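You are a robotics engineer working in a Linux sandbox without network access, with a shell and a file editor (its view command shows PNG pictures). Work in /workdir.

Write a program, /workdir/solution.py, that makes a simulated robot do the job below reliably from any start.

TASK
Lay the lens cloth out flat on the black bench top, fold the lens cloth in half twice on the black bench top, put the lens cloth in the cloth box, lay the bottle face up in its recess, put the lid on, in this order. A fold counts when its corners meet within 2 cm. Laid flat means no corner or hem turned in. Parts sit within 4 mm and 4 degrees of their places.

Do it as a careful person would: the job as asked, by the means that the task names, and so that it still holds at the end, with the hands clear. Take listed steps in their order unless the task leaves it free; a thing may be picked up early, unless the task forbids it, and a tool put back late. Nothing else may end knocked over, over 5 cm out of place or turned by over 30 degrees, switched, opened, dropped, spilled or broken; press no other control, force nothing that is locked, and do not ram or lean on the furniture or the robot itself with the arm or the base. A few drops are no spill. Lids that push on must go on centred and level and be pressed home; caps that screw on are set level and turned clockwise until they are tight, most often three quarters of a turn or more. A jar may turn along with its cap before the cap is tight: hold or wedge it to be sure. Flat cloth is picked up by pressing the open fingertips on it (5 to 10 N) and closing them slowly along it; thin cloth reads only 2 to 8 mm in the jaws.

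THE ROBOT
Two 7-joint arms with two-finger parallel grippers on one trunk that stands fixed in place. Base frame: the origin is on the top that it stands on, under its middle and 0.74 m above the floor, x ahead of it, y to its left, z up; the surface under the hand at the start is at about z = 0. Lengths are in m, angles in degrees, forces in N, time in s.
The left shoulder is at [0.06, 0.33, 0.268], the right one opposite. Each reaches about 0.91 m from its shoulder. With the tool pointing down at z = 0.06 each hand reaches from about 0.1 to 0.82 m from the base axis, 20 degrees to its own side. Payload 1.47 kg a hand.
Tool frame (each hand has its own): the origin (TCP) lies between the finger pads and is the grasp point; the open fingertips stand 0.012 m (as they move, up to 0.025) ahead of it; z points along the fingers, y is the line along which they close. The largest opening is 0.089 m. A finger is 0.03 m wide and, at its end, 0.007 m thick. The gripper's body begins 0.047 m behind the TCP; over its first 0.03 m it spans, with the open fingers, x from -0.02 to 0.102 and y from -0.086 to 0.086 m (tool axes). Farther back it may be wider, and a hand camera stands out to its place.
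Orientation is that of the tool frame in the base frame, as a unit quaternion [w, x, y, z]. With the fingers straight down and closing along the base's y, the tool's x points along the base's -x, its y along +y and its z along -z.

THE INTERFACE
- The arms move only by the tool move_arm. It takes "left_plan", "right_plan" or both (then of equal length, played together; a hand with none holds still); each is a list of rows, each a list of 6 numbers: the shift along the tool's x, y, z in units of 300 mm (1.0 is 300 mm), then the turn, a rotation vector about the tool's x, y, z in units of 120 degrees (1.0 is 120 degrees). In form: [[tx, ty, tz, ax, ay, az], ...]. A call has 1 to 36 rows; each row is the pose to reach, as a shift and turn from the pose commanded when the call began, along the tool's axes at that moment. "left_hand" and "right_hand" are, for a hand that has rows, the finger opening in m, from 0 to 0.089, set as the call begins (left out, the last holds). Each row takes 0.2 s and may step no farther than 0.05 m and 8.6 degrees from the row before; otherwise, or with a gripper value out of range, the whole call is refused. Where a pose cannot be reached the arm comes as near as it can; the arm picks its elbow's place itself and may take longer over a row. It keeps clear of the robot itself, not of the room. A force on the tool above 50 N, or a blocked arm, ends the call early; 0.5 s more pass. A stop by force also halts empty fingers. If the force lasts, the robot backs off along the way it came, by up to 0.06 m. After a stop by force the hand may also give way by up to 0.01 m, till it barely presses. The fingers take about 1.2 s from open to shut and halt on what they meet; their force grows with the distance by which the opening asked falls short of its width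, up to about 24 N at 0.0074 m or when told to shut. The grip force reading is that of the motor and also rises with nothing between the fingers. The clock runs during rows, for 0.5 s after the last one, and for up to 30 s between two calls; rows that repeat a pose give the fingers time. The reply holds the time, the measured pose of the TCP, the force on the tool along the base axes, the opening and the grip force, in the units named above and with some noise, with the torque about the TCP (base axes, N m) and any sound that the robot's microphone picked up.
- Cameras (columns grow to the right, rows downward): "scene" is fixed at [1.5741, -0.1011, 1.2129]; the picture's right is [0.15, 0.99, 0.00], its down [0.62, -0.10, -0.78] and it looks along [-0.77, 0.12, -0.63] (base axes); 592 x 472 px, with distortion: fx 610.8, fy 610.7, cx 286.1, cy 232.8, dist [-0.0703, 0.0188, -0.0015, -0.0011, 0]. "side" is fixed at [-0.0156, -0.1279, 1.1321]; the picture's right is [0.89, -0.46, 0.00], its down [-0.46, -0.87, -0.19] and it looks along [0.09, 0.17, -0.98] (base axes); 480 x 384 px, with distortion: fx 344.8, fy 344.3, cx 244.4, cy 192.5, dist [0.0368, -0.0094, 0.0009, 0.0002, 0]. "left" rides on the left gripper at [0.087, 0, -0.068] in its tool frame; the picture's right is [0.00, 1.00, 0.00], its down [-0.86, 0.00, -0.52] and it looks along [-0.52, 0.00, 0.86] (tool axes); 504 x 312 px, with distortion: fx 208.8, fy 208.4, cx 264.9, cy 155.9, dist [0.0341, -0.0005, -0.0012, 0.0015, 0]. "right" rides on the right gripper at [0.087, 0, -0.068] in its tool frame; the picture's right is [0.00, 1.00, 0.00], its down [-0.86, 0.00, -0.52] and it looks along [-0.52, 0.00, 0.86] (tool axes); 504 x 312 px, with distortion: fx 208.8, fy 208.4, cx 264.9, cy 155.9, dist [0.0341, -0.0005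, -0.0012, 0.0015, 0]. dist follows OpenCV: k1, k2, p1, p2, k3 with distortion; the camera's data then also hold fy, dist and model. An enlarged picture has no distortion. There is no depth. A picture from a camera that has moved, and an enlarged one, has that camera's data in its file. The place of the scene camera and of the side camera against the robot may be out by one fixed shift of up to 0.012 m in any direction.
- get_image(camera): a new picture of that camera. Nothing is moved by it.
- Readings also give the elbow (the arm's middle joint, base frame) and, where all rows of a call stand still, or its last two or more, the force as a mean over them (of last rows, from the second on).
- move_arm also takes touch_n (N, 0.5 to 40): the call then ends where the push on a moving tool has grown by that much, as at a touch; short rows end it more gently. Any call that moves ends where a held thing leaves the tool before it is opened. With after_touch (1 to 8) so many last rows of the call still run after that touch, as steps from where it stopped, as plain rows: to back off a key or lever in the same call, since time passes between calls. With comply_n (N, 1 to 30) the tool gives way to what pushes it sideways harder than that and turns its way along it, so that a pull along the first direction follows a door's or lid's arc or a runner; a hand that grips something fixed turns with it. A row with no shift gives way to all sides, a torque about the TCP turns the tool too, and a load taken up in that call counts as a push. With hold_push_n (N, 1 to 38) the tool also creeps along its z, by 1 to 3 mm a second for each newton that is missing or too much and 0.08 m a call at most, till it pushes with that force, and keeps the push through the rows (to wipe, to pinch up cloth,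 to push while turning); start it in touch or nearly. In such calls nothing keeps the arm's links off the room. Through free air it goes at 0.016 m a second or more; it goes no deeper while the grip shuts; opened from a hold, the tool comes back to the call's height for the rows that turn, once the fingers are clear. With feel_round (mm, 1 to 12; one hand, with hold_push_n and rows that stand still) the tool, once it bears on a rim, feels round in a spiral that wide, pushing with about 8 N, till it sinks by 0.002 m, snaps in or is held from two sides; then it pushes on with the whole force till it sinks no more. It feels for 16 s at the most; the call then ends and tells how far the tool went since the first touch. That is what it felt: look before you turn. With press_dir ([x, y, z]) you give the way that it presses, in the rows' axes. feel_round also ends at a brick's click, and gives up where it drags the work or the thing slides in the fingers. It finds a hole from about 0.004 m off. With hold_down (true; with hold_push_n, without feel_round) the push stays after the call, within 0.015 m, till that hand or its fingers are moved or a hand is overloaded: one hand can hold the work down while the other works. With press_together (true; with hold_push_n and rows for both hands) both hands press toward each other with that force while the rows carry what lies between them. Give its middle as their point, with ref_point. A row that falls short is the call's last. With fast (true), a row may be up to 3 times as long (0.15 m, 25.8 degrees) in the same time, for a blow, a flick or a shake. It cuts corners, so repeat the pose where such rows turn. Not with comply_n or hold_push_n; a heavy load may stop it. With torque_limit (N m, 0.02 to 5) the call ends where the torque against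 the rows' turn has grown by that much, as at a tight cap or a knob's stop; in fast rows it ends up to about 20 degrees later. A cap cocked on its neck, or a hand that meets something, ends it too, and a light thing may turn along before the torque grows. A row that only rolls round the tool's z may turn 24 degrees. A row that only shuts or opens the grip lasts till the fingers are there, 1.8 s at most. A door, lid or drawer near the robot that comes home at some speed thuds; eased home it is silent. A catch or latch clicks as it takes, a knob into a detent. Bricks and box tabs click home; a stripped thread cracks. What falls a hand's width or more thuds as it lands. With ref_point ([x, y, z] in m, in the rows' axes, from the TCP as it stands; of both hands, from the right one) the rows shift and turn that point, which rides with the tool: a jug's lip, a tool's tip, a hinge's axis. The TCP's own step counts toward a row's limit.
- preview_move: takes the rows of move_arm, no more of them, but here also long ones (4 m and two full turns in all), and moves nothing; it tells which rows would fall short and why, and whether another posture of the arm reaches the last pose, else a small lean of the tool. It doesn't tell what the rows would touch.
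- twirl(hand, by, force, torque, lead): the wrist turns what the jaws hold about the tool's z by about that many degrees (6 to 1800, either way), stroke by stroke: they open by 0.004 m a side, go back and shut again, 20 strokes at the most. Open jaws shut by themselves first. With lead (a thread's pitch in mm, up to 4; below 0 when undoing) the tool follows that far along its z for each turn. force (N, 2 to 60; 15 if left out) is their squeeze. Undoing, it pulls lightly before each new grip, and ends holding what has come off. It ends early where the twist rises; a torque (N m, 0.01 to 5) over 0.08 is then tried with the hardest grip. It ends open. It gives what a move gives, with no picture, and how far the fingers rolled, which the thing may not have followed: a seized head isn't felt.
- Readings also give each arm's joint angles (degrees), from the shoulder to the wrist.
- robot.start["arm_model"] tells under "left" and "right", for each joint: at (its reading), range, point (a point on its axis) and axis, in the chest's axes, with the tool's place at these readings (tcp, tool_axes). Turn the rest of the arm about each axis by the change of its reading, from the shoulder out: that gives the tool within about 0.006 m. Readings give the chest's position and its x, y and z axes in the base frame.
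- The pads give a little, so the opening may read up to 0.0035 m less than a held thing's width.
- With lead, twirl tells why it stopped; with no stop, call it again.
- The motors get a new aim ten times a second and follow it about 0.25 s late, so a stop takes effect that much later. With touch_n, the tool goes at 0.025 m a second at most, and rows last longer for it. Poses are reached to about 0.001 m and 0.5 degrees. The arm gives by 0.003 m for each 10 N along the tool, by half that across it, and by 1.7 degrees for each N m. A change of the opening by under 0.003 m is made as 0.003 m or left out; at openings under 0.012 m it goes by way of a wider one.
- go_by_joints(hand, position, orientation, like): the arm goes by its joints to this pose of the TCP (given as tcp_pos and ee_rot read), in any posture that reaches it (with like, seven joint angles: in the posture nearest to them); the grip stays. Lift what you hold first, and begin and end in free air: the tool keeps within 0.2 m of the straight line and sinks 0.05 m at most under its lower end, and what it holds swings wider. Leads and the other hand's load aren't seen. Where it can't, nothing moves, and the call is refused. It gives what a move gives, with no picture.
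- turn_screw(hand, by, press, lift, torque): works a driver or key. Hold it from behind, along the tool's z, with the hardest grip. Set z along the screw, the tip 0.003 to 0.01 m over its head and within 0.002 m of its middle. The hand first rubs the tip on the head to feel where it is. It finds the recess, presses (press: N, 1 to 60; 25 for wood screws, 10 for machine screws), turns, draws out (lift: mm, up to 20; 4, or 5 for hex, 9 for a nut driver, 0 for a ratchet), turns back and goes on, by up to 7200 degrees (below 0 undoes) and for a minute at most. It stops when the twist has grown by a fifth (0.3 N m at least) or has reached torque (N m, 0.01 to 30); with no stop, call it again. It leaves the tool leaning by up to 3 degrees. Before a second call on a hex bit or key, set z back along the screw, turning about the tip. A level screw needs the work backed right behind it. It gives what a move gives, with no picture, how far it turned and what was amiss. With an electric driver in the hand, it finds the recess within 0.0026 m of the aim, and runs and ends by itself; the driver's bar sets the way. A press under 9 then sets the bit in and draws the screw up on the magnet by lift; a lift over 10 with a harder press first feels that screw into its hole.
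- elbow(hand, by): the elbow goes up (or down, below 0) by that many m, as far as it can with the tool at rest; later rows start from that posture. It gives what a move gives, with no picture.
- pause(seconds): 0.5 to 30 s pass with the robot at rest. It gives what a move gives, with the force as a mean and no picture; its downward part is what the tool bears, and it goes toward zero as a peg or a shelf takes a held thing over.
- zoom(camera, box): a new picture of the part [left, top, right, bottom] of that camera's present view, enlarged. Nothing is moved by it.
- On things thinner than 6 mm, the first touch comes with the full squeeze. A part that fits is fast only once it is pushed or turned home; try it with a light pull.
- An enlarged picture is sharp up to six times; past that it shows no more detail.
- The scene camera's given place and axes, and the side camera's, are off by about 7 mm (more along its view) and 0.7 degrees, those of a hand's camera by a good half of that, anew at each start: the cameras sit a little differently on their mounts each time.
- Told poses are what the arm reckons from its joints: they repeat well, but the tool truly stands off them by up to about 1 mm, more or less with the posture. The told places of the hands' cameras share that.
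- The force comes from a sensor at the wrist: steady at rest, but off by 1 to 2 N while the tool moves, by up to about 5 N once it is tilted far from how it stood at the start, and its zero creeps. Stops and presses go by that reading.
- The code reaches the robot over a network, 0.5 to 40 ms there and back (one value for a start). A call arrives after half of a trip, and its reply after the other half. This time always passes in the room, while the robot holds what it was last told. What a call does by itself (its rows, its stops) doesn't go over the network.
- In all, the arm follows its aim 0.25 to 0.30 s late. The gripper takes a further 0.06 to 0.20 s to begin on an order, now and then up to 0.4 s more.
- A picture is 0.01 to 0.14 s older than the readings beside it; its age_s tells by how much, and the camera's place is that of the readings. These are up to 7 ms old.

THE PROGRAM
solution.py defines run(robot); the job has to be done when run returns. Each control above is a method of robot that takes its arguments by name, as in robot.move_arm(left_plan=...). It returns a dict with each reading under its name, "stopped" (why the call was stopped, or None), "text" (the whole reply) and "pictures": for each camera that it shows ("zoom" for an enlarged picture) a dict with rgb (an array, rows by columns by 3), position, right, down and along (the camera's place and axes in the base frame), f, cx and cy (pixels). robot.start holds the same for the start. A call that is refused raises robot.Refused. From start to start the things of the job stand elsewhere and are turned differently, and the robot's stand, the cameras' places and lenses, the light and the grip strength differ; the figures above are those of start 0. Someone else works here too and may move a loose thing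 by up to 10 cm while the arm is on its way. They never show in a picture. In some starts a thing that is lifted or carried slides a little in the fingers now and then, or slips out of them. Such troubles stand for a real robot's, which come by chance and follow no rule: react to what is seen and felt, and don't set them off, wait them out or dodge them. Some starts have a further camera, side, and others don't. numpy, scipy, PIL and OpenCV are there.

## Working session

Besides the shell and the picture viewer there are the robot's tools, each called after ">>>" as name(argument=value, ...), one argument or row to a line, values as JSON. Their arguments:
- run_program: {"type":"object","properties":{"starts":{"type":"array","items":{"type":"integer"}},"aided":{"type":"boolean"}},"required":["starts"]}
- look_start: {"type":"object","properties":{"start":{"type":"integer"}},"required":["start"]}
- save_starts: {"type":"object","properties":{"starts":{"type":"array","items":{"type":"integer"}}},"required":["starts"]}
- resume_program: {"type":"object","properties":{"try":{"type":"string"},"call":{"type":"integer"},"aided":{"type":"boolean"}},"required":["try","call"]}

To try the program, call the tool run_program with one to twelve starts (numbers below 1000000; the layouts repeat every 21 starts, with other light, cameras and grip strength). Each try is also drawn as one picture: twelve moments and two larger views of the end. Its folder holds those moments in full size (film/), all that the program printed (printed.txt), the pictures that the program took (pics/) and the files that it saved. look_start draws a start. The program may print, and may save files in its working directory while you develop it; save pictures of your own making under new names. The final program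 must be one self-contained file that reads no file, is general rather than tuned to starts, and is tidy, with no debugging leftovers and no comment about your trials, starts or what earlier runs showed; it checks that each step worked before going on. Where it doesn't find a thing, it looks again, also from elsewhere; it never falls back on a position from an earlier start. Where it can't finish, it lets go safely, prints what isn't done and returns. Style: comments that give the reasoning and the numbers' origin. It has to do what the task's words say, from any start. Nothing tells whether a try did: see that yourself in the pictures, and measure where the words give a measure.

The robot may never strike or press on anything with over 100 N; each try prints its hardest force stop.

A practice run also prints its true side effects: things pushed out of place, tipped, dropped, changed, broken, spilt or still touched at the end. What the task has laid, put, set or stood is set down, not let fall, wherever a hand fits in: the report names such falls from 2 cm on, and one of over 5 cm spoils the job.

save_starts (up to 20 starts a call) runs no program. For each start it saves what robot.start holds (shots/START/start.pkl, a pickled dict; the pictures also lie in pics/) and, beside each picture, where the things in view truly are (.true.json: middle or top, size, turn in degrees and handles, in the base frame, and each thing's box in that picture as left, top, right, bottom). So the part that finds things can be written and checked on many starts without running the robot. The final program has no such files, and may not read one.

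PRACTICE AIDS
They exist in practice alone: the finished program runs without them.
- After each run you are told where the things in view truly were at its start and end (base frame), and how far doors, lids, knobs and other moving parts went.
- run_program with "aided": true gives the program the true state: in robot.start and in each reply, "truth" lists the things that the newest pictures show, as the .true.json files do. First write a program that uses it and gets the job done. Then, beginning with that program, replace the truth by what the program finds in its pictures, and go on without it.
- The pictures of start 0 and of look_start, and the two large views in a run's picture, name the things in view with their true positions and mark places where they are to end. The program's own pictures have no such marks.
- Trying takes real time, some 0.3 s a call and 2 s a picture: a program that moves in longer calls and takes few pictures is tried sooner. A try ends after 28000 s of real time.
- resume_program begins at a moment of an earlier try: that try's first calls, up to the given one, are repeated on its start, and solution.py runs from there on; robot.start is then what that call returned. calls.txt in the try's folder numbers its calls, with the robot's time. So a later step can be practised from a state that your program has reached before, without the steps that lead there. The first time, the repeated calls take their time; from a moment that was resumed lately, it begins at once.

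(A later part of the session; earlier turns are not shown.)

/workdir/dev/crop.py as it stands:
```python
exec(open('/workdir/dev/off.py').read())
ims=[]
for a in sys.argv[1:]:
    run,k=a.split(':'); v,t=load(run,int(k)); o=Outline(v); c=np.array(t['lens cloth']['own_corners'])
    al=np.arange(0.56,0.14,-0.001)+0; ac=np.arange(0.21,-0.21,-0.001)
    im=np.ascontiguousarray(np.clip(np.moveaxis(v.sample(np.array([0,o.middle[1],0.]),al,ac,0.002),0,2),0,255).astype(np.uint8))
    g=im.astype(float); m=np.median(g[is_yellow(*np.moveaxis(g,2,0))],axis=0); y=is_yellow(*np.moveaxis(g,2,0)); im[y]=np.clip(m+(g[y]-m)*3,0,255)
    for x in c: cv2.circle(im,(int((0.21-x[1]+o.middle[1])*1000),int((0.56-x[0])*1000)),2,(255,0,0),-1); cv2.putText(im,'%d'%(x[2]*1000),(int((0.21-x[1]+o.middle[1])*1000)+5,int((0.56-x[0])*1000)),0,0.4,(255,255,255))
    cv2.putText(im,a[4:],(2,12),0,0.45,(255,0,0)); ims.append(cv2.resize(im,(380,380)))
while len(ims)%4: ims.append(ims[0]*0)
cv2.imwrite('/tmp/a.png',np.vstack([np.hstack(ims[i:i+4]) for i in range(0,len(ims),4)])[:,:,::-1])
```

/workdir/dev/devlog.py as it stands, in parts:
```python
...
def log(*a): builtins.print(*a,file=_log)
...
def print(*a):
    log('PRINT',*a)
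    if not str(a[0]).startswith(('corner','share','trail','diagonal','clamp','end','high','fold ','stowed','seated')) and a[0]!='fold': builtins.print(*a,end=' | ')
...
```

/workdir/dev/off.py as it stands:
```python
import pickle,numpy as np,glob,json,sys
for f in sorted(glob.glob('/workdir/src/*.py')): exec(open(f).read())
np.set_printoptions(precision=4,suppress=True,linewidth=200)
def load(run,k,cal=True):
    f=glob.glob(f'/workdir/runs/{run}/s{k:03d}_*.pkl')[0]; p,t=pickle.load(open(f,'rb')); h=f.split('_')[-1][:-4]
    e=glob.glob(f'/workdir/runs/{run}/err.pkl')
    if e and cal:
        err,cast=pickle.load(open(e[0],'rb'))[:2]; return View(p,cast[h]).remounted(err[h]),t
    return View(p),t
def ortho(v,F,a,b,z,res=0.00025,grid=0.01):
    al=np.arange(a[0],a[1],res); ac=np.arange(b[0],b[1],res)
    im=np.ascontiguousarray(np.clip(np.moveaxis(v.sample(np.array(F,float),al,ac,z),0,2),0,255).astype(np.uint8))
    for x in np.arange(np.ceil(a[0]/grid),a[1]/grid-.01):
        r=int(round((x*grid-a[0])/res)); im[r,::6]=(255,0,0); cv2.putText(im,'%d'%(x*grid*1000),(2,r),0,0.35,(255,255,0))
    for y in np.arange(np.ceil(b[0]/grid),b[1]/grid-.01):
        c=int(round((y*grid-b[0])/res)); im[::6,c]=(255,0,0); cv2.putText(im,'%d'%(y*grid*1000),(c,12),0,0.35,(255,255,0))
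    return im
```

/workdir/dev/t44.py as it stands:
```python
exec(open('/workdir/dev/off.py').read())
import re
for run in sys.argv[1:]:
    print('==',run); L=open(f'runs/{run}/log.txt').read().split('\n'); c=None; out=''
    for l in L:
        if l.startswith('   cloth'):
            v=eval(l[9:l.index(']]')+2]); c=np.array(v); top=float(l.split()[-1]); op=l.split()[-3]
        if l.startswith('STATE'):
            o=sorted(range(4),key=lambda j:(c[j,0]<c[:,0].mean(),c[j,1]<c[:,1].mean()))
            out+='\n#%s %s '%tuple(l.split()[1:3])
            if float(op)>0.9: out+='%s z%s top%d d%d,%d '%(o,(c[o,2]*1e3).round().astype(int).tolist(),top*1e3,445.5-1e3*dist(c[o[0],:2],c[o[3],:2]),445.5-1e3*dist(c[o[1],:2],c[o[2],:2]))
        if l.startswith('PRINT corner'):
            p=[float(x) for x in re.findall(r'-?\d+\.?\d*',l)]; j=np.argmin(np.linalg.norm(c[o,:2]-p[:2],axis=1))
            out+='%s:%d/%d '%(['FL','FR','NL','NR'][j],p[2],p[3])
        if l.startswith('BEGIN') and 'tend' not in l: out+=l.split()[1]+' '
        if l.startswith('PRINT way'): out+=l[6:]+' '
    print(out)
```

>>> run_program(
  starts=[78,79,80,81,82,83,84,85,86,87,88,89],
  aided=true,
)

```text
start 78: the program ran to its end; ended at 1503 s after 854 calls; force stops 0; side effects: lens cloth is still touched; picture: runs/065_start78/film.png
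truly, at the start (base frame, m): lens cloth middle [0.271, -0.127, 0.022], its own corners [[0.307, -0.19, 0.001], [0.241, -0.146, 0.002], [0.194, -0.008, 0.001], [0.288, -0.141, 0.06]], 18% lying open; black bench top top [0.165, -0.17, 0.0], turned 90.0 degrees; cloth box top [0.343, 0.18, 0.004], turned 90.0 degrees; cleaner bottle middle [0.08, -0.563, 0.014], turned 59.0 degrees; box lid middle [0.298, -0.513, 0.019], turned 4.0 degrees; cloth box middle [0.305, 0.18, 0.025], turned 90.0 degrees
truly, at the end (base frame, m): lens cloth middle [0.322, -0.181, 0.013], its own corners [[0.386, -0.172, 0.013], [0.442, -0.239, 0.019], [0.371, -0.203, 0.007], [0.223, -0.041, 0.034]], 35% lying open; black bench top top [0.165, -0.17, 0.0], turned 90.0 degrees; cloth box top [0.343, 0.18, 0.004], turned 90.0 degrees; cleaner bottle middle [0.08, -0.563, 0.014], turned 59.0 degrees; box lid middle [0.298, -0.513, 0.019], turned 4.0 degrees; cloth box middle [0.305, 0.18, 0.025], turned 90.0 degrees
unfurl#34 way 1 1 | spread#96 draw#133 draw#144 tend#155 knead#163 way 1 0 | spread#175 draw#210 way 1 1 | spread#222 laying the cloth flat: the left arm cannot reach that way | clearing the left hand: the arms would meet | way 1 0 | spread#255 draw#290 way 1 1 | spread#302 laying the cloth flat: stopped in row 18 (right hand): the held thing left the tool; the commanded pose is now the measured one | unfurl#336 way 1 0 | spread#418 draw#452 draw#463 draw#474 draw#485 unfurl#496 way -1 0 | spread#570 draw#608 way 1 0 | spread#620 draw#668 way -1 -1 | spread#680 draw#716 tend#727 knead#731 tend#742 way 1 1 | spread#753 laying the cloth flat: stopped in row 17 (right hand): the held thing left the tool; the commanded pose is now the measured one | unfurl#788 EXC SystemError('cap')

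start 79: the program ran to its end; ended at 832 s after 488 calls; force stops 0; side effects: none; picture: runs/065_start79/film.png
truly, at the start (base frame, m): lens cloth middle [0.227, 0.089, 0.022], its own corners [[0.247, 0.023, 0.001], [0.227, 0.114, 0.001], [0.167, 0.225, 0.001], [0.266, 0.088, 0.053]], 19% lying open; black bench top top [0.165, 0.03, 0.0], turned 90.0 degrees; cloth box top [0.343, 0.38, 0.004], turned 90.0 degrees; cleaner bottle middle [0.132, -0.2, 0.014], turned -172.0 degrees; box lid middle [0.335, -0.243, 0.019], turned 176.0 degrees; cloth box middle [0.305, 0.38, 0.025], turned 90.0 degrees
truly, at the end (base frame, m): lens cloth middle [0.339, 0.394, 0.008], its own corners [[0.422, 0.458, 0.014], [0.415, 0.46, 0.015], [0.421, 0.465, 0.005], [0.421, 0.459, 0.006]], 26% lying open; black bench top top [0.165, 0.03, 0.0], turned 90.0 degrees; cloth box top [0.342, 0.382, 0.004], turned 90.0 degrees; cleaner bottle middle [0.203, 0.382, 0.018], turned -89.0 degrees; box lid middle [0.305, 0.382, 0.061], turned 90.0 degrees; cloth box middle [0.304, 0.382, 0.025], turned 90.0 degrees; yellow test lead middle [0.373, 0.786, 0.003]; yellow lead plug middle [0.253, 0.764, 0.006], turned 90.0 degrees
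moving the bottle: the bottle is not in the fingers | unfurl#77 way 1 -1 | spread#165 draw#198 way -1 0 | spread#210 draw#248 way 1 0 | spread#258 draw#296 draw#307 tend#317 first_fold#325 TRUE miss 0.005 | second_fold#346 TRUE miss 0.014 | stow#381 TRUE miss 0.013 | pack_bottle#410 close_box#449 DONE 488 832.4 |

start 80: the program ran to its end; ended at 934 s after 549 calls; force stops 0; side effects: none; picture: runs/065_start80/film.png
truly, at the start (base frame, m): lens cloth middle [0.188, 0.131, 0.021], its own corners [[0.239, 0.078, 0.001], [0.166, 0.123, 0.004], [0.113, 0.243, 0.001], [0.158, 0.118, 0.039]], 18% lying open; black bench top top [0.165, 0.13, 0.0], turned 90.0 degrees; cloth box top [0.343, 0.48, 0.004], turned 90.0 degrees; cleaner bottle middle [0.002, -0.137, 0.014], turned 74.0 degrees; box lid middle [0.287, -0.149, 0.019], turned -173.0 degrees; cloth box middle [0.305, 0.48, 0.025], turned 90.0 degrees
truly, at the end (base frame, m): lens cloth middle [0.347, 0.489, 0.008], its own corners [[0.431, 0.555, 0.005], [0.427, 0.549, 0.007], [0.434, 0.55, 0.008], [0.427, 0.553, 0.012]], 26% lying open; black bench top top [0.165, 0.13, 0.0], turned 90.0 degrees; cloth box top [0.346, 0.482, 0.004], turned 90.0 degrees; cleaner bottle middle [0.209, 0.482, 0.018], turned -90.0 degrees; box lid middle [0.308, 0.483, 0.061], turned -90.0 degrees; cloth box middle [0.308, 0.482, 0.025], turned 90.0 degrees; red tape gun middle [0.301, -0.743, 0.029], turned -175.0 degrees
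unfurl#49 way 1 -1 | spread#153 draw#189 tend#198 knead#202 tend#213 tease#217 tend#227 way 1 0 | spread#236 draw#285 tend#294 first_fold#302 TRUE miss 0.008 | second_fold#323 TRUE miss 0.009 | stow#358 TRUE miss 0.009 | pack_bottle#387 placing the bottle: the left arm has no room that way | placing the bottle: the left arm has no room that way | moving the bottle: the bottle is not in the fingers | moving the bottle: the fingers met something above the bottle | close_box#511 DONE 549 934.2 |

start 81: the program ran to its end; ended at 1502 s after 849 calls; force stops 0; side effects: cloth flask is still touched; picture: runs/065_start81/film.png
truly, at the start (base frame, m): lens cloth middle [0.24, -0.124, 0.023], its own corners [[0.287, -0.181, 0.001], [0.214, -0.128, 0.003], [0.146, -0.018, 0.001], [0.293, -0.092, 0.005]], 21% lying open; black bench top top [0.165, -0.17, 0.0], turned 90.0 degrees; cloth box top [0.343, 0.18, 0.004], turned 90.0 degrees; cleaner bottle middle [0.119, -0.55, 0.014], turned -118.0 degrees; box lid middle [0.33, -0.578, 0.019], turned 156.0 degrees; cloth box middle [0.305, 0.18, 0.025], turned 90.0 degrees
truly, at the end (base frame, m): lens cloth middle [0.341, 0.186, 0.009], its own corners [[0.423, 0.254, 0.016], [0.399, 0.24, 0.024], [0.42, 0.26, 0.005], [0.42, 0.25, 0.008]], 26% lying open; black bench top top [0.165, -0.17, 0.0], turned 90.0 degrees; cloth box top [0.343, 0.18, 0.004], turned 90.0 degrees; cleaner bottle middle [0.348, -0.121, 0.014], turned -90.0 degrees; box lid middle [0.33, -0.578, 0.019], turned 156.0 degrees; yellow test lead middle [0.373, 0.586, 0.003]; cloth box middle [0.305, 0.18, 0.025], turned 90.0 degrees; yellow lead plug middle [0.253, 0.564, 0.006], turned 90.0 degrees; yellow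 lead plug middle [0.253, 0.608, 0.006], turned 90.0 degrees; white test lead middle [0.373, 0.696, 0.003]; white lead plug middle [0.253, 0.674, 0.006], turned 90.0 degrees; white lead plug middle [0.253, 0.718, 0.006], turned 90.0 degrees
unfurl#31 way 1 1 | spread#115 draw#154 tend#165 knead#173 tend#184 way 1 0 | spread#193 laying the cloth flat: stopped in row 11 (left hand): the held thing left the tool; the commanded pose is now the measured one | unfurl#231 way 1 1 | spread#335 laying the cloth flat: the cloth has slipped | unfurl#374 way -1 0 | spread#449 way -1 0 | spread#488 unfurl#525 way 1 1 | spread#624 draw#658 tend#669 tease#671 tend#681 tease#690 tend#700 first_fold#709 TRUE miss 0.024 | second_fold#730 TRUE miss 0.031 | stow#765 TRUE miss 0.035 | pack_bottle#794 moving the bottle: stopped in row 7 (right hand): the held thing left the tool; the commanded pose is now the measured one | placing the bottle: stopped in row 7 (left hand): the held thing left the tool; the commanded pose is now the measured one | EXC SystemError('cap')

start 82: the program ran to its end; ended at 1078 s after 663 calls; force stops 0; side effects: none; picture: runs/065_start82/film.png
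truly, at the start (base frame, m): lens cloth middle [0.311, 0.031, 0.017], its own corners [[0.355, -0.031, 0.001], [0.276, 0.034, 0.003], [0.219, 0.134, 0.001], [0.371, 0.099, 0.001]], 22% lying open; black bench top top [0.165, 0.03, 0.0], turned 90.0 degrees; cloth box top [0.343, 0.38, 0.004], turned 90.0 degrees; cleaner bottle middle [0.076, -0.133, 0.014], turned -148.0 degrees; box lid middle [0.282, -0.42, 0.019], turned 90.0 degrees; cloth box middle [0.305, 0.38, 0.025], turned 90.0 degrees
truly, at the end (base frame, m): lens cloth middle [0.336, 0.395, 0.009], its own corners [[0.411, 0.473, 0.005], [0.409, 0.464, 0.014], [0.416, 0.458, 0.011], [0.404, 0.465, 0.014]], 25% lying open; black bench top top [0.165, 0.03, 0.0], turned 90.0 degrees; cloth box top [0.34, 0.382, 0.004], turned 90.0 degrees; cleaner bottle middle [0.201, 0.379, 0.018], turned 90.0 degrees; box lid middle [0.303, 0.383, 0.061], turned 90.0 degrees; cloth box middle [0.302, 0.382, 0.025], turned 90.0 degrees; yellow test lead middle [0.373, 0.786, 0.003]; yellow lead plug middle [0.253, 0.764, 0.006], turned 90.0 degrees
unfurl#35 unfurl#95 unfurl#172 way 1 -1 | spread#272 draw#312 tend#321 knead#323 draw#334 tend#345 knead#347 draw#360 tend#372 way 1 0 | spread#381 draw#416 way -1 0 | spread#428 draw#463 tend#472 tease#480 tend#490 first_fold#498 TRUE miss 0.027 | second_fold#519 TRUE miss 0.019 | stow#554 TRUE miss 0.016 | pack_bottle#583 close_box#625 DONE 663 1078.0 |

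start 83: the program ran to its end; ended at 1501 s after 851 calls; force stops 0; side effects: lens cloth is still touched; picture: runs/065_start83/film.png
truly, at the start (base frame, m): lens cloth middle [0.278, -0.141, 0.02], its own corners [[0.316, -0.208, 0.001], [0.248, -0.148, 0.001], [0.176, -0.042, 0.001], [0.246, -0.15, 0.035]], 19% lying open; black bench top top [0.165, -0.17, 0.0], turned 90.0 degrees; cloth box top [0.343, 0.18, 0.004], turned 90.0 degrees; cleaner bottle middle [0.051, -0.566, 0.014], turned 157.0 degrees; box lid middle [0.331, -0.604, 0.019], turned 110.0 degrees; cloth box middle [0.305, 0.18, 0.025], turned 90.0 degrees
truly, at the end (base frame, m): lens cloth middle [0.344, -0.123, 0.003], its own corners [[0.225, 0.016, 0.013], [0.218, -0.251, 0.001], [0.494, -0.281, 0.003], [0.499, 0.023, 0.003]], 92% lying open; black bench top top [0.165, -0.17, 0.0], turned 90.0 degrees; cloth box top [0.343, 0.18, 0.004], turned 90.0 degrees; cleaner bottle middle [0.051, -0.566, 0.014], turned 157.0 degrees; box lid middle [0.331, -0.604, 0.019], turned 110.0 degrees; cloth box middle [0.305, 0.18, 0.025], turned 90.0 degrees; yellow test lead middle [0.373, 0.586, 0.003]; yellow lead plug middle [0.253, 0.564, 0.006], turned 90.0 degrees; yellow lead plug middle [0.253, 0.608, 0.006], turned 90.0 degrees; white test lead middle [0.373, 0.696, 0.003]; white lead plug middle [0.253, 0.674, 0.006], turned 90.0 degrees; white lead plug middle [0.253, 0.718, 0.006], turned 90.0 degrees
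unfurl#34 way 1 0 | spread#100 way 1 0 | spread#141 unfurl#175 way 1 1 | spread#242 draw#281 unfurl#293 taking the cloth: the right hand has no room at [0.42 0.05] | taking the cloth: the left arm has no room that way | way 1 0 | spread#372 draw#411 tend#422 knead#430 tend#441 way 1 1 | spread#450 laying the cloth flat: stopped in row 13 (right hand): the held thing left the tool; the commanded pose is now the measured one | unfurl#483 unfurl#570 unfurl#625 unfurl#691 way 1 0 | spread#751 draw#789 tend#800 tease#807 tend#816 knead#821 tend#832 way -1 -1 | spread#842 EXC SystemError('cap')

start 84: the program ran to its end; ended at 1503 s after 910 calls; force stops 0; side effects: none; picture: runs/065_start84/film.png
truly, at the start (base frame, m): lens cloth middle [0.198, 0.12, 0.018], its own corners [[0.213, 0.042, 0.001], [0.172, 0.126, 0.001], [0.149, 0.259, 0.001], [0.158, 0.145, 0.028]], 19% lying open; black bench top top [0.165, 0.13, 0.0], turned 90.0 degrees; cloth box top [0.343, 0.48, 0.004], turned 90.0 degrees; cleaner bottle middle [0.095, -0.173, 0.014], turned 38.0 degrees; box lid middle [0.348, -0.169, 0.019], turned 165.0 degrees; cloth box middle [0.305, 0.48, 0.025], turned 90.0 degrees
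truly, at the end (base frame, m): lens cloth middle [0.338, 0.486, 0.009], its own corners [[0.418, 0.551, 0.006], [0.415, 0.56, 0.005], [0.418, 0.556, 0.012], [0.415, 0.555, 0.008]], 26% lying open; black bench top top [0.165, 0.13, 0.0], turned 90.0 degrees; cloth box top [0.344, 0.48, 0.004], turned 90.0 degrees; cleaner bottle middle [0.167, 0.301, 0.017], turned -116.0 degrees; box lid middle [0.385, -0.346, 0.019], turned 90.0 degrees; cloth box middle [0.306, 0.48, 0.025], turned 90.0 degrees; red tape gun middle [0.302, -0.743, 0.029], turned -175.0 degrees
een | moving the bottle: the bottle was not found | left hand: the bottle is not to be seen | right hand: the bottle is not to be seen | moving the bottle: the bottle was not found | left hand: the bottle is not to be seen | right hand: the bottle is not to be seen | moving the bottle: the bottle was not found | left hand: the bottle is not to be seen | right hand: the bottle is not to be seen | moving the bottle: the bottle was not found | placing the bottle: the bottle could not be moved | left hand: the bottle is not to be seen | right hand: the bottle is not to be seen | moving the bottle: the bottle was not found | left hand: the bottle is not to be seen | right hand: the bottle is not to be seen | moving the bottle: the bottle was not found | left hand: the bottle is not to be seen | right hand: the bottle is not to be seen | moving the bottle: the bottle was not found | left hand: the bottle is not to be seen | right hand: the bottle is not to be seen | moving the bottle: the bottle was not found | left hand: the bottle is not to be seen | right hand: the bottle is not to be seen | moving the bottle: the bottle was not found | placing the bottle: the bottle could not be moved | left hand: the bottle is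 not to be seen | right hand: the bottle is not to be seen | moving the bottle: the bottle was not found | left hand: the bottle is not to be seen | right hand: the bottle is not to be seen | moving the bottle: the bottle was not found | left hand: the bottle is not to be seen | right hand: the bottle is not to be seen | moving the bottle: the bottle was not found | left hand: the bottle is not to be seen | right hand: the bottle is not to be seen | moving the bottle: the bottle was not found | left hand: the bottle is not to be seen | right hand: the bottle is not to be seen | moving the bottle: the bottle was not found | placing the bottle: the bottle could not be moved | left hand: the bottle is not to be seen | right hand: the bottle is not to be seen | moving the bottle: the bottle was not found | left hand: the bottle is not to be seen | right hand: the bottle is not to be seen | moving the bottle: the bottle was not found | left hand: the bottle is not to be seen | right hand: the bottle is not to be seen | moving the bottle: the bottle was not found | left hand: the bottle is not to be seen | right hand: the bottle is not to be seen | moving the bottle: the bottle was not found | left hand: the bottle is not to be seen | EXC SystemError('cap')

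start 85: the program ran to its end; ended at 1502 s after 863 calls; force stops 0; side effects: none; picture: runs/065_start85/film.png
truly, at the start (base frame, m): lens cloth middle [0.234, -0.017, 0.021], its own corners [[0.276, -0.08, 0.001], [0.208, -0.026, 0.001], [0.163, 0.104, 0.001], [0.221, -0.018, 0.063]], 18% lying open; black bench top top [0.165, 0.03, 0.0], turned 90.0 degrees; cloth box top [0.343, 0.38, 0.004], turned 90.0 degrees; cleaner bottle middle [0.036, -0.148, 0.014], turned -133.0 degrees; box lid middle [0.333, -0.354, 0.019], turned -161.0 degrees; cloth box middle [0.305, 0.38, 0.025], turned 90.0 degrees
truly, at the end (base frame, m): lens cloth middle [0.322, -0.008, 0.002], its own corners [[0.201, 0.148, 0.001], [0.48, 0.131, 0.001], [0.458, -0.17, 0.002], [0.16, -0.155, 0.004]], 96% lying open; black bench top top [0.165, 0.03, 0.0], turned 90.0 degrees; cloth box top [0.343, 0.38, 0.004], turned 90.0 degrees; cleaner bottle middle [0.036, -0.148, 0.014], turned -133.0 degrees; box lid middle [0.385, -0.346, 0.019], turned -90.0 degrees
unfurl#47 way 1 -1 | spread#114 draw#152 way 1 0 | spread#163 laying the cloth flat: the left hand fell short of its goal | draw#199 unfurl#211 way 1 -1 | spread#270 draw#307 unfurl#318 way 1 0 | spread#383 draw#419 draw#428 tend#438 tease#445 tend#455 knead#463 tend#474 knead#482 tend#493 first_fold#501 TRUE miss 0.025 | folding the cloth: the fold is not neat | way 1 1 | spread#527 draw#567 unfurl#578 laying the cloth flat: the right hand fell short of its goal | unfurl#675 way 1 0 | spread#775 draw#811 draw#822 tend#832 knead#834 tend#845 tease#848 tend#858 tease#861 EXC SystemError('cap')

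start 86: the program ran to its end; ended at 1501 s after 890 calls; force stops 0; side effects: lens cloth is still touched; picture: runs/065_start86/film.png
truly, at the start (base frame, m): lens cloth middle [0.244, 0.02, 0.02], its own corners [[0.269, -0.047, 0.001], [0.246, 0.034, 0.001], [0.214, 0.162, 0.001], [0.307, 0.047, 0.001]], 20% lying open; black bench top top [0.165, 0.03, 0.0], turned 90.0 degrees; cloth box top [0.343, 0.38, 0.004], turned 90.0 degrees; cleaner bottle middle [0.023, -0.206, 0.014], turned -93.0 degrees; box lid middle [0.332, -0.409, 0.019], turned 87.0 degrees; cloth box middle [0.305, 0.38, 0.025], turned 90.0 degrees
truly, at the end (base frame, m): lens cloth middle [0.398, -0.04, 0.175], its own corners [[0.408, -0.191, 0.057], [0.404, 0.081, 0.009], [0.398, 0.117, 0.276], [0.382, -0.136, 0.336]], 13% lying open; black bench top top [0.165, 0.03, 0.0], turned 90.0 degrees; cloth box top [0.343, 0.38, 0.004], turned 90.0 degrees; cleaner bottle middle [0.023, -0.206, 0.014], turned -93.0 degrees; box lid middle [0.332, -0.409, 0.019], turned 87.0 degrees; cloth box middle [0.305, 0.38, 0.025], turned 90.0 degrees
unfurl#32 way 1 -1 | spread#95 draw#130 draw#139 tend#150 knead#152 tend#163 tease#169 tend#178 tease#184 tend#193 way 1 0 | spread#202 laying the cloth flat: stopped in row 10 (right hand): the held thing left the tool; the commanded pose is now the measured one | unfurl#241 way 1 0 | spread#300 laying the cloth flat: stopped in row 12 (right hand): the held thing left the tool; the commanded pose is now the measured one | clearing the left hand: stopped in row 1 (right hand): the held thing left the tool; the commanded pose is now the measured one | way -1 1 | spread#338 draw#373 draw#382 way 1 0 | spread#393 draw#430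 tend#439 knead#443 tend#456 knead#460 draw#473 draw#484 tend#494 knead#500 tend#511 tease#518 tend#528 knead#536 tend#547 knead#553 tend#564 way 1 -1 | spread#573 laying the cloth flat: stopped in row 18 (right hand): the held thing left the tool; the commanded pose is now the measured one | unfurl#606 laying the cloth flat: the right hand fell short of its goal | unfurl#700 way -1 0 | spread#767 unfurl#806 way 1 -1 | spread#866 EXC SystemError('cap')

start 87: the program ran to its end; ended at 1501 s after 834 calls; force stops 0; side effects: lens cloth is still touched; picture: runs/065_start87/film.png
truly, at the start (base frame, m): lens cloth middle [0.309, -0.167, 0.02], its own corners [[0.348, -0.232, 0.001], [0.278, -0.173, 0.011], [0.236, -0.047, 0.001], [0.305, -0.158, 0.071]], 19% lying open; black bench top top [0.165, -0.17, 0.0], turned 90.0 degrees; cloth box top [0.343, 0.18, 0.004], turned 90.0 degrees; cleaner bottle middle [0.108, -0.567, 0.014], turned 136.0 degrees; box lid middle [0.37, -0.488, 0.019], turned -172.0 degrees; cloth box middle [0.305, 0.18, 0.025], turned 90.0 degrees; red tape gun middle [0.301, -1.043, 0.029], turned -175.0 degrees
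truly, at the end (base frame, m): lens cloth middle [0.356, -0.117, 0.005], its own corners [[0.2, -0.255, 0.019], [0.216, 0.043, 0.001], [0.497, 0.009, 0.001], [0.472, -0.257, 0.004]], 90% lying open; black bench top top [0.165, -0.17, 0.0], turned 90.0 degrees; cloth box top [0.343, 0.18, 0.004], turned 90.0 degrees; cleaner bottle middle [0.108, -0.567, 0.014], turned 136.0 degrees; box lid middle [0.387, -0.467, 0.019], turned -90.0 degrees; cloth box middle [0.305, 0.18, 0.025], turned 90.0 degrees
unfurl#46 way 1 1 | spread#105 draw#143 way 1 0 | spread#155 draw#192 unfurl#203 laying the cloth flat: stopped in row 15 (right hand): the held thing left the tool; the commanded pose is now the measured one | unfurl#232 way -1 0 | spread#305 draw#340 way 1 0 | spread#352 laying the cloth flat: stopped in row 10 (right hand): the held thing left the tool; the commanded pose is now the measured one | unfurl#392 way -1 -1 | spread#474 draw#510 tend#521 knead#528 tend#539 way 1 1 | spread#549 laying the cloth flat: stopped in row 18 (right hand): the held thing left the tool; the commanded pose is now the measured one | unfurl#594 way 1 1 | spread#681 draw#720 draw#731 tend#742 knead#747 tend#758 knead#767 tend#778 knead#786 tend#797 way 1 0 | spread#806 EXC SystemError('cap')

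start 88: the program ran to its end; ended at 1052 s after 642 calls; force stops 0; side effects: none; picture: runs/065_start88/film.png
truly, at the start (base frame, m): lens cloth middle [0.32, 0.226, 0.02], its own corners [[0.337, 0.152, 0.001], [0.3, 0.224, 0.001], [0.263, 0.365, 0.001], [0.383, 0.222, 0.029]], 22% lying open; black bench top top [0.165, 0.18, 0.0], turned 90.0 degrees; cloth box top [0.343, 0.53, 0.004], turned 90.0 degrees; cleaner bottle middle [0.11, -0.093, 0.014], turned 126.0 degrees; box lid middle [0.317, -0.198, 0.019], turned -174.0 degrees; cloth box middle [0.305, 0.53, 0.025], turned 90.0 degrees
truly, at the end (base frame, m): lens cloth middle [0.341, 0.539, 0.009], its own corners [[0.412, 0.621, 0.014], [0.409, 0.618, 0.009], [0.413, 0.618, 0.005], [0.403, 0.616, 0.017]], 26% lying open; black bench top top [0.165, 0.18, 0.0], turned 90.0 degrees; cloth box top [0.345, 0.532, 0.004], turned 90.0 degrees; cleaner bottle middle [0.21, 0.531, 0.018], turned 90.0 degrees; box lid middle [0.308, 0.532, 0.061], turned -90.0 degrees; cloth box middle [0.307, 0.532, 0.025], turned 90.0 degrees; red tape gun middle [0.301, -0.693, 0.029], turned -175.0 degrees
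unfurl#46 taking the cloth: the cloth could not be pinched | way 1 -1 | spread#158 laying the cloth flat: stopped in row 21 (left hand): the held thing left the tool; the commanded pose is now the measured one | unfurl#192 unfurl#252 way 1 -1 | spread#314 draw#353 tend#362 knead#364 tend#375 tease#381 tend#390 first_fold#398 TRUE miss 0.007 | second_fold#419 TRUE miss 0.013 | stow#454 TRUE miss 0.016 | pack_bottle#484 moving the bottle: stopped in row 8 (right hand): the held thing left the tool; the commanded pose is now the measured one | close_box#539 the lid is not in its seat | DONE 642 1052.5 |

start 89: the program ran to its end; ended at 1501 s after 905 calls; force stops 0; side effects: none; picture: runs/065_start89/film.png
truly, at the start (base frame, m): lens cloth middle [0.212, 0.088, 0.022], its own corners [[0.271, 0.034, 0.001], [0.191, 0.08, 0.001], [0.086, 0.146, 0.001], [0.159, 0.085, 0.005]], 20% lying open; black bench top top [0.165, 0.03, 0.0], turned 90.0 degrees; cloth box top [0.343, 0.38, 0.004], turned 90.0 degrees; cleaner bottle middle [0.127, -0.17, 0.014], turned -157.0 degrees; box lid middle [0.345, -0.381, 0.019], turned -168.0 degrees; cloth box middle [0.305, 0.38, 0.025], turned 90.0 degrees
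truly, at the end (base frame, m): lens cloth middle [0.357, 0.154, 0.017], its own corners [[0.37, 0.348, 0.005], [0.26, 0.134, 0.025], [0.355, -0.054, 0.001], [0.383, 0.142, 0.001]], 42% lying open; black bench top top [0.165, 0.03, 0.0], turned 90.0 degrees; cloth box top [0.343, 0.38, 0.004], turned 90.0 degrees; cleaner bottle middle [0.088, -0.173, 0.014], turned -100.0 degrees; box lid middle [0.385, -0.348, 0.019], turned -90.0 degrees; cloth box middle [0.305, 0.38, 0.025], turned 90.0 degrees; yellow test lead middle [0.373, 0.786, 0.003]
moving the bottle: the fingers met something above the bottle | unfurl#76 way 1 0 | spread#189 draw#223 draw#234 draw#245 way 1 -1 | spread#257 draw#291 draw#302 draw#313 tend#324 knead#326 tend#337 tease#343 tend#352 knead#357 tend#368 knead#374 tend#387 way -1 -1 | spread#396 draw#435 tend#444 knead#448 tend#459 tease#461 tend#470 way 1 0 | spread#479 draw#515 way -1 0 | spread#525 draw#563 tend#572 tease#574 tend#583 first_fold#591 TRUE miss 0.026 | second_fold#612 TRUE miss 0.024 | stow#649 TRUE miss 0.024 | folding the cloth: the fold is not neat | unfurl#684 unfurl#750 unfurl#812 unfurl#885 EXC SystemError('cap')
```

```bash
cd /workdir && cat > dev/t50.py <<'E'
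exec(open('/workdir/dev/off.py').read())
# each spread: grips, half span, result
import re
items=[]
for run in sorted(sum([glob.glob('runs/%s_start*'%a) for a in sys.argv[1:]],[])):
    L=open(run+'/log.txt').read().split('\n'); on=False; out=run[9:]; sh=''
    for i,l in enumerate(L):
        if l.startswith('PRINT share'): sh=l.split()[2]
        if l.startswith('PRINT way'): way=l[10:]
        if l.startswith('BEGIN spread'): on=True; k0=l.split()[2]; rec={}; half=None; err=''; s0=sh; cur=''
        if not on: continue
        if l.startswith('[#'): cur=l
        m=re.match(r'\s+(left|right) \[(.*?)\] F (\[.*?\]) w ([\d.]+) ([\d.]+)',l)
        if m:
            p=np.array(m.group(2).split(),float)
            if p[2]>0.3 and float(m.group(4))<0.012 and abs(p[4])<10: rec[m.group(1)]=(p[1],float(m.group(4)),float(m.group(5)),eval(m.group(3))[1])
        if l.startswith('PRINT laying'): err=l[28:60]+' @'+cur[:6]
        if l.startswith('STATE'):
            on=False; r=rec.get('left'),rec.get('right')
            out+='\n  #%s s%s way %-5s -> #%s %s '%(k0,s0,way,*l.split()[1:3])+('span %.3f w %.1f/%.1f g %d/%d F %.1f '%(r[0][0]-r[1][0],r[0][1]*1e3,r[1][1]*1e3,r[0][2],r[1][2],(r[1][3]-r[0][3])/2) if all(r) else '')+err
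    print(out)
E
python3 dev/t50.py 065
```

```text
start78
  #96 s0.39 way 1 1   -> #133 0.79 span 0.267 w 2.6/2.6 g 18/28 F 3.8 
  #175 s0.99 way 1 0   -> #210 0.84 span 0.228 w 1.9/2.6 g 27/10 F 0.9 
  #222 s1.01 way 1 1   -> #254 0.96  the left arm cannot reach that  @[#245 
  #255 s0.97 way 1 0   -> #290 0.84 span 0.227 w 2.6/1.9 g 9/28 F 1.2 
  #302 s1.00 way 1 1   -> #336 0.51  stopped in row 18 (right hand): @[#325 
  #418 s0.44 way 1 0   -> #452 0.58 span 0.211 w 1.9/3.2 g 28/28 F 12.1 
  #570 s0.39 way -1 0  -> #608 0.7 span 0.289 w 2.6/2.9 g 28/13 F 0.0 
  #620 s0.73 way 1 0   -> #668 0.79 span 0.213 w 2.6/3.2 g 12/17 F 4.8 
  #680 s0.98 way -1 -1 -> #716 0.83 span 0.274 w 1.9/2.9 g 28/9 F 2.0 
  #753 s1.00 way 1 1   -> #788 0.31  stopped in row 17 (right hand): @[#777 
start79
  #165 s0.55 way 1 -1  -> #198 0.64 span 0.228 w 2.0/3.5 g 27/11 F 1.6 
  #210 s0.74 way -1 0  -> #248 0.84 span 0.263 w 3.2/2.9 g 12/28 F 3.0 
  #258 s0.91 way 1 0   -> #296 0.89 span 0.236 w 2.3/2.0 g 27/8 F 3.5 
start80
  #153 s0.65 way 1 -1  -> #189 0.83 span 0.256 w 2.4/2.1 g 23/22 F 3.5 
  #236 s0.96 way 1 0   -> #285 0.84 span 0.224 w 2.7/2.7 g 8/9 F 4.7 
start81
  #115 s0.44 way 1 1   -> #154 0.85 span 0.244 w 2.7/2.5 g 11/11 F 6.2 
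  #193 s1.00 way 1 0   -> #231 0.44 span -0.017 w 1.5/2.0 g 24/25 F 0.8  stopped in row 11 (left hand):  @[#220 
  #335 s0.71 way 1 1   -> #374 0.54 span -0.022 w 2.7/0.8 g 25/24 F 1.0  the cloth has slipped @[#363 
  #449 s0.57 way -1 0  -> #487 0.61 span 0.270 w 2.7/2.7 g 9/9 F 0.2 
  #488 s0.62 way -1 0  -> #525 0.59 span 0.260 w 2.5/2.7 g 24/16 F 0.2 
  #624 s0.72 way 1 1   -> #658 0.79 span 0.237 w 2.7/3.2 g 25/10 F 3.2 
start82
  #272 s0.51 way 1 -1  -> #312 0.86 span 0.257 w 2.4/2.4 g 10/8 F 2.8 
  #381 s0.99 way 1 0   -> #416 0.87 span 0.227 w 2.0/1.5 g 25/25 F 1.6 
  #428 s0.98 way -1 0  -> #463 0.85 span 0.271 w 2.0/2.0 g 24/24 F 0.2 
start83
  #100 s0.38 way 1 0   -> #140 0.5 span 0.270 w 2.3/2.7 g 11/27 F 1.4 
  #141 s0.49 way 1 0   -> #175 0.49 span 0.227 w 2.3/3.1 g 11/27 F 1.3 
  #242 s0.46 way 1 1   -> #281 0.48 span 0.256 w 1.6/2.7 g 28/27 F 3.6 
  #372 s0.54 way 1 0   -> #411 0.85 span 0.246 w 2.3/2.3 g 14/8 F 1.9 
  #450 s0.99 way 1 1   -> #483 0.34  stopped in row 13 (right hand): @[#472 
  #751 s0.45 way 1 0   -> #789 0.79 span 0.238 w 2.3/2.3 g 13/28 F 2.2 
start84
  #227 s0.60 way 1 0   -> #263 0.82 span 0.211 w 2.3/2.1 g 11/12 F 8.1 
start85
  #114 s0.41 way 1 -1  -> #152 0.5 span 0.237 w 2.7/2.4 g 12/12 F 1.5 
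  #163 s0.56 way 1 0   -> #199 0.75 span 0.207 w 2.4/4.4 g 27/27 F 28.5  the left hand fell short of its @[#192 
  #270 s0.35 way 1 -1  -> #307 0.41 span 0.248 w 2.7/2.0 g 27/28 F 3.5 
  #383 s0.61 way 1 0   -> #419 0.82 span 0.238 w 2.0/2.7 g 8/27 F 2.0 
  #527 s0.50 way 1 1   -> #567 0.4 span 0.256 w 2.7/2.7 g 12/11 F 3.1 
  #775 s0.72 way 1 0   -> #811 0.79 span 0.238 w 3.1/2.4 g 27/28 F 2.4 
start86
  #95 s0.44 way 1 -1  -> #130 0.82 span 0.261 w 2.9/2.3 g 27/27 F 1.6 
  #202 s1.01 way 1 0   -> #241 0.43 span -0.016 w 2.3/1.3 g 8/27 F 1.9  stopped in row 10 (right hand): @[#230 
  #300 s0.59 way 1 0   -> #337 0.78 span 0.215 w 2.3/1.3 g 10/27 F 3.2  stopped in row 12 (right hand): @[#326 
  #338 s0.80 way -1 1  -> #373 0.82 span 0.232 w 2.9/3.2 g 11/28 F 4.4 
  #393 s0.95 way 1 0   -> #430 0.83 span 0.226 w 2.0/2.0 g 13/27 F 4.2 
  #573 s0.99 way 1 -1  -> #606 0.5  stopped in row 18 (right hand): @[#595 
  #767 s0.50 way -1 0  -> #806 0.53 span 0.291 w 7.9/2.9 g 24/16 F 0.6 
start87
  #105 s0.47 way 1 1   -> #143 0.44 span 0.227 w 1.9/3.1 g 15/13 F 2.3 
  #155 s0.58 way 1 0   -> #192 0.48 span 0.212 w 2.9/2.9 g 27/27 F 8.7 
  #305 s0.60 way -1 0  -> #340 0.67 span 0.260 w 2.9/2.4 g 28/27 F 0.3 
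  #352 s0.70 way 1 0   -> #392 0.42 span -0.012 w 2.4/1.2 g 11/27 F 2.1  stopped in row 10 (right hand): @[#381 
  #474 s0.49 way -1 -1 -> #510 0.83 span 0.271 w 1.9/1.9 g 7/27 F 0.4 
  #549 s1.01 way 1 1   -> #594 0.44  stopped in row 18 (right hand): @[#583 
  #681 s0.38 way 1 1   -> #720 0.77 span 0.270 w 2.9/2.9 g 27/16 F 2.1 
start88
  #158 s0.55 way 1 -1  -> #191 0.6  stopped in row 21 (left hand):  @[#180 
  #314 s0.53 way 1 -1  -> #353 0.86 span 0.269 w 2.4/2.0 g 17/27 F 1.7 
start89
  #189 s0.45 way 1 0   -> #223 0.75 span 0.236 w 2.7/10.9 g 11/22 F 3.6 
  #257 s0.91 way 1 -1  -> #291 0.74 span 0.216 w 2.0/2.4 g 27/27 F 16.6 
  #396 s1.01 way -1 -1 -> #435 0.77 span 0.272 w 2.4/1.5 g 12/28 F 0.2 
  #479 s1.00 way 1 0   -> #515 0.87 span 0.236 w 2.4/2.0 g 9/27 F 2.4 
  #525 s0.99 way -1 0  -> #563 0.82 span 0.260 w 2.4/2.0 g 28/28 F 0.1 
```

```bash
cd /workdir && python3 dev/t44.py $(ls runs | grep ^065) | grep -E "==|FL:|FR:|NL:|NR:|\] z" | grep -v "draw $" | cut -c1-150
```

```text
== 065_start78
#155 0.98 [0, 3, 1, 2] z[7, 1, 1, 3] top12 d-2,58 NR:4/0 FR:7/0 FL:-1/3 NL:27/11 knead 
#174 0.98 [0, 3, 1, 2] z[6, 1, 1, 3] top13 d-1,62 way 1 0 spread 
#221 0.99 [0, 3, 1, 2] z[6, 1, 2, 2] top10 d0,54 way 1 1 spread 
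#254 0.96 [0, 3, 1, 2] z[3, 1, 3, 2] top15 d8,70 way 1 0 spread 
#301 0.98 [0, 3, 1, 2] z[6, 1, 3, 3] top12 d-1,61 way 1 1 spread 
#496 0.94 [0, 3, 1, 2] z[4, -9, 1, 4] top13 d28,72 unfurl 
#679 0.96 [3, 2, 0, 1] z[1, 8, 1, 1] top12 d73,11 way -1 -1 spread 
#727 1.0 [2, 1, 3, 0] z[6, 1, 1, 1] top17 d14,37 FL:4/4 NL:20/4 knead 
#742 0.99 [2, 1, 3, 0] z[6, 1, 1, 1] top15 d14,41 FL:5/4 NL:28/7 NR:10/1 FR:8/0 way 1 1 spread 
== 065_start79
#317 0.99 [1, 0, 2, 3] z[1, 1, 1, 1] top9 d6,8 NR:4/0 FR:6/0 FL:4/0 NL:6/0 first_fold 
== 065_start80
#198 0.96 [3, 2, 0, 1] z[1, 4, 1, 1] top17 d13,36 FL:2/0 NL:14/9 knead 
#213 0.95 [3, 2, 0, 1] z[1, 4, 1, 1] top17 d19,35 FL:4/0 NL:19/1 tease 
#227 0.94 [3, 2, 0, 1] z[1, 4, 1, 1] top16 d18,23 NR:2/0 FR:6/2 FL:2/0 NL:4/0 way 1 0 spread 
#294 0.98 [3, 2, 0, 1] z[1, 4, 1, 1] top8 d11,6 NR:3/0 FR:7/3 FL:4/0 NL:3/0 first_fold 
== 065_start81
#165 0.98 [0, 3, 1, 2] z[1, 1, 13, 8] top13 d5,33 NR:7/4 FR:3/0 FL:5/1 NL:15/8 knead 
#184 0.98 [0, 3, 1, 2] z[1, 1, 16, 8] top16 d4,35 NR:6/5 FR:4/0 FL:6/0 NL:20/12 way 1 0 spread 
#669 0.97 [1, 0, 2, 3] z[17, 1, 7, 1] top17 d45,5 FL:16/5 tease 
#681 0.97 [1, 0, 2, 3] z[11, 1, 7, 1] top11 d36,4 NL:7/6 NR:11/0 FR:1/0 FL:13/2 tease 
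#700 0.99 [1, 0, 2, 3] z[11, 1, 7, 1] top11 d36,4 NL:7/6 NR:11/0 FR:2/0 FL:13/3 first_fold 
== 065_start82
#321 0.94 [3, 2, 0, 1] z[1, 13, 3, 8] top21 d84,4 FL:29/2 knead 
#345 0.96 [3, 2, 0, 1] z[1, 13, 3, 8] top13 d59,3 FL:26/2 knead 
#372 0.98 [3, 2, 0, 1] z[1, 13, 3, 8] top13 d57,2 NR:-1/1 FR:5/7 FL:25/4 NL:8/1 way 1 0 spread 
#427 0.96 [3, 2, 0, 1] z[1, 7, 4, 8] top13 d97,7 way -1 0 spread 
#472 0.98 [3, 2, 0, 1] z[1, 6, 7, 7] top17 d21,9 NR:9/2 FR:5/2 FL:3/0 NL:13/5 tease 
#490 0.99 [3, 2, 0, 1] z[1, 6, 7, 7] top15 d20,1 NR:9/3 FR:4/2 FL:3/0 NL:7/5 first_fold 
== 065_start83
#422 0.97 [0, 3, 1, 2] z[1, 1, 1, 12] top16 d10,53 NR:7/8 FR:7/0 FL:5/3 NL:27/11 knead 
#441 0.97 [0, 3, 1, 2] z[1, 1, 4, 12] top14 d10,60 NR:7/8 FR:8/0 FL:5/3 NL:31/3 way 1 1 spread 
#800 0.96 [3, 2, 0, 1] z[1, 17, 7, 1] top17 d59,7 NR:18/10 FR:3/9 FL:12/2 tease 
#816 0.97 [3, 2, 0, 1] z[3, 17, 7, 1] top17 d48,7 NR:17/10 FR:3/11 knead 
#832 0.93 [3, 2, 0, 1] z[2, 4, 7, 1] top13 d51,8 NL:2/5 NR:16/1 FR:1/0 FL:6/4 way -1 -1 spread 
== 065_start84
#274 0.98 [2, 3, 1, 0] z[1, 5, 15, 1] top15 d3,26 FL:2/0 NL:12/13 knead 
#289 0.99 [2, 3, 1, 0] z[1, 5, 9, 1] top9 d1,16 FL:3/0 NL:7/4 NR:6/0 FR:3/0 first_fold 
== 065_start85
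#438 0.98 [2, 1, 3, 0] z[3, 21, 1, 12] top21 d10,39 FL:2/0 NL:4/0 NR:12/6 tease 
#455 0.98 [2, 1, 3, 0] z[3, 21, 1, 10] top21 d2,42 FL:3/0 NL:2/0 NR:6/0 FR:24/9 knead 
#474 0.98 [2, 1, 3, 0] z[3, 11, 1, 11] top11 d4,22 FL:4/0 NL:2/0 NR:7/0 FR:12/14 knead 
#493 0.98 [2, 1, 3, 0] z[3, 10, 1, 11] top12 d4,20 FL:5/2 NL:2/0 NR:7/0 FR:11/12 first_fold 
#832 0.96 [1, 2, 0, 3] z[1, 2, 1, 17] top17 d39,41 NR:18/12 knead 
#845 0.96 [1, 2, 0, 3] z[1, 2, 1, 3] top16 d21,36 NR:12/1 tease 
#858 0.96 [1, 2, 0, 3] z[1, 2, 1, 4] top16 d16,36 NR:10/2 tease 
== 065_start86
#150 0.99 [1, 2, 0, 3] z[13, 1, 4, 1] top13 d50,1 FL:11/10 knead 
#163 0.98 [1, 2, 0, 3] z[10, 1, 5, 1] top10 d40,3 FL:8/6 NL:5/1 NR:15/2 tease 
#178 0.98 [1, 2, 0, 3] z[10, 1, 5, 1] top10 d42,3 FL:7/4 NL:5/1 NR:17/0 tease 
#193 1.0 [1, 2, 0, 3] z[10, 1, 4, 1] top10 d31,1 NL:4/3 NR:14/0 FR:2/0 FL:6/5 way 1 0 spread 
#392 0.94 [0, 1, 3, 2] z[1, 20, 1, 1] top21 d76,58 way 1 0 spread 
#439 0.96 [0, 1, 3, 2] z[1, 20, 1, 1] top20 d35,58 FL:1/0 NL:25/6 knead 
#456 0.97 [0, 1, 3, 2] z[1, 20, 1, 1] top20 d28,58 FL:1/0 NL:26/8 knead 
#494 0.97 [0, 1, 3, 2] z[1, 21, 3, 1] top21 d34,60 FL:1/0 NL:25/7 NR:21/5 knead 
#511 0.97 [0, 1, 3, 2] z[1, 20, 1, 1] top20 d17,61 FL:1/0 NL:26/7 NR:13/2 tease 
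#528 0.97 [0, 1, 3, 2] z[1, 20, 1, 1] top20 d6,61 FL:0/0 NL:26/7 NR:3/0 FR:18/7 knead 
#547 0.98 [0, 1, 3, 2] z[1, 6, 1, 1] top15 d6,57 NL:26/8 NR:2/0 FR:22/1 knead 
#564 0.97 [0, 1, 3, 2] z[1, 12, 1, 1] top14 d5,62 NL:25/7 NR:3/0 FR:26/8 FL:1/0 way 1 -1 spread 
== 065_start87
#521 1.0 [1, 0, 2, 3] z[12, 1, 23, 1] top23 d28,13 NR:17/6 FR:5/1 FL:6/10 knead 
#539 0.99 [1, 0, 2, 3] z[1, 1, 24, 1] top24 d22,11 NR:14/6 FR:5/1 FL:3/0 NL:15/20 way 1 1 spread 
#742 0.98 [2, 3, 1, 0] z[1, 15, 12, 19] top19 d16,29 NR:16/16 FR:15/21 knead 
#758 0.96 [2, 3, 1, 0] z[1, 12, 16, 17] top17 d18,25 NR:15/14 FR:8/7 FL:7/5 NL:9/13 knead 
#778 0.97 [2, 3, 1, 0] z[1, 12, 11, 20] top20 d18,24 NR:17/17 FR:7/9 FL:5/3 NL:12/10 knead 
#797 0.97 [2, 3, 1, 0] z[1, 12, 1, 20] top20 d18,19 NR:17/17 FR:7/10 FL:3/3 NL:8/0 way 1 0 spread 
== 065_start88
#362 0.99 [3, 0, 2, 1] z[12, 1, 1, 23] top23 d55,2 NR:23/8 knead 
#375 0.97 [3, 0, 2, 1] z[12, 1, 1, 7] top12 d22,1 NR:7/4 FR:4/0 FL:13/4 tease 
#390 0.98 [3, 0, 2, 1] z[7, 1, 1, 7] top10 d13,1 NR:7/3 FR:5/0 FL:5/4 NL:3/0 first_fold 
== 065_start89
#324 0.99 [3, 0, 2, 1] z[13, 6, 1, 1] top17 d43,5 FL:7/10 knead 
#337 0.99 [3, 0, 2, 1] z[6, 6, 1, 1] top9 d33,4 FL:4/4 NL:4/0 NR:16/1 tease 
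#352 1.0 [3, 0, 2, 1] z[6, 6, 1, 1] top8 d25,4 NL:2/0 NR:15/14 knead 
#368 0.99 [3, 0, 2, 1] z[6, 6, 1, 1] top9 d34,4 FL:3/3 NL:3/0 NR:22/14 knead 
#387 1.0 [3, 0, 2, 1] z[6, 6, 1, 1] top8 d33,4 FL:4/4 NL:3/0 NR:20/1 FR:7/5 way -1 -1 spread 
#444 0.98 [0, 1, 3, 2] z[5, 1, 10, 3] top16 d12,13 FL:6/6 NL:9/7 knead 
#459 0.97 [0, 1, 3, 2] z[5, 1, 11, 4] top16 d9,21 NL:14/4 tease 
#470 0.98 [0, 1, 3, 2] z[5, 1, 9, 4] top16 d9,9 NL:8/0 NR:-3/2 FR:6/0 FL:5/5 way 1 0 spread 
#524 0.98 [0, 1, 3, 2] z[9, 2, 9, 1] top15 d7,74 way -1 0 spread 
#572 1.0 [0, 1, 3, 2] z[9, 1, 12, 8] top12 d10,16 NR:9/5 tease 
#583 1.0 [0, 1, 3, 2] z[9, 1, 12, 5] top12 d2,16 NR:4/2 FR:5/0 FL:7/7 NL:9/7 first_fold 
```

```bash
cd /workdir && python3 dev/crop.py 065_start78:155 065_start80:198 065_start81:165 065_start82:321 065_start83:422 065_start84:274 065_start86:150 065_start88:362 065_start78:95 065_start81:114 065_start82:271 065_start86:94 2>&1 | tail -2
```

```text
(no output)
```

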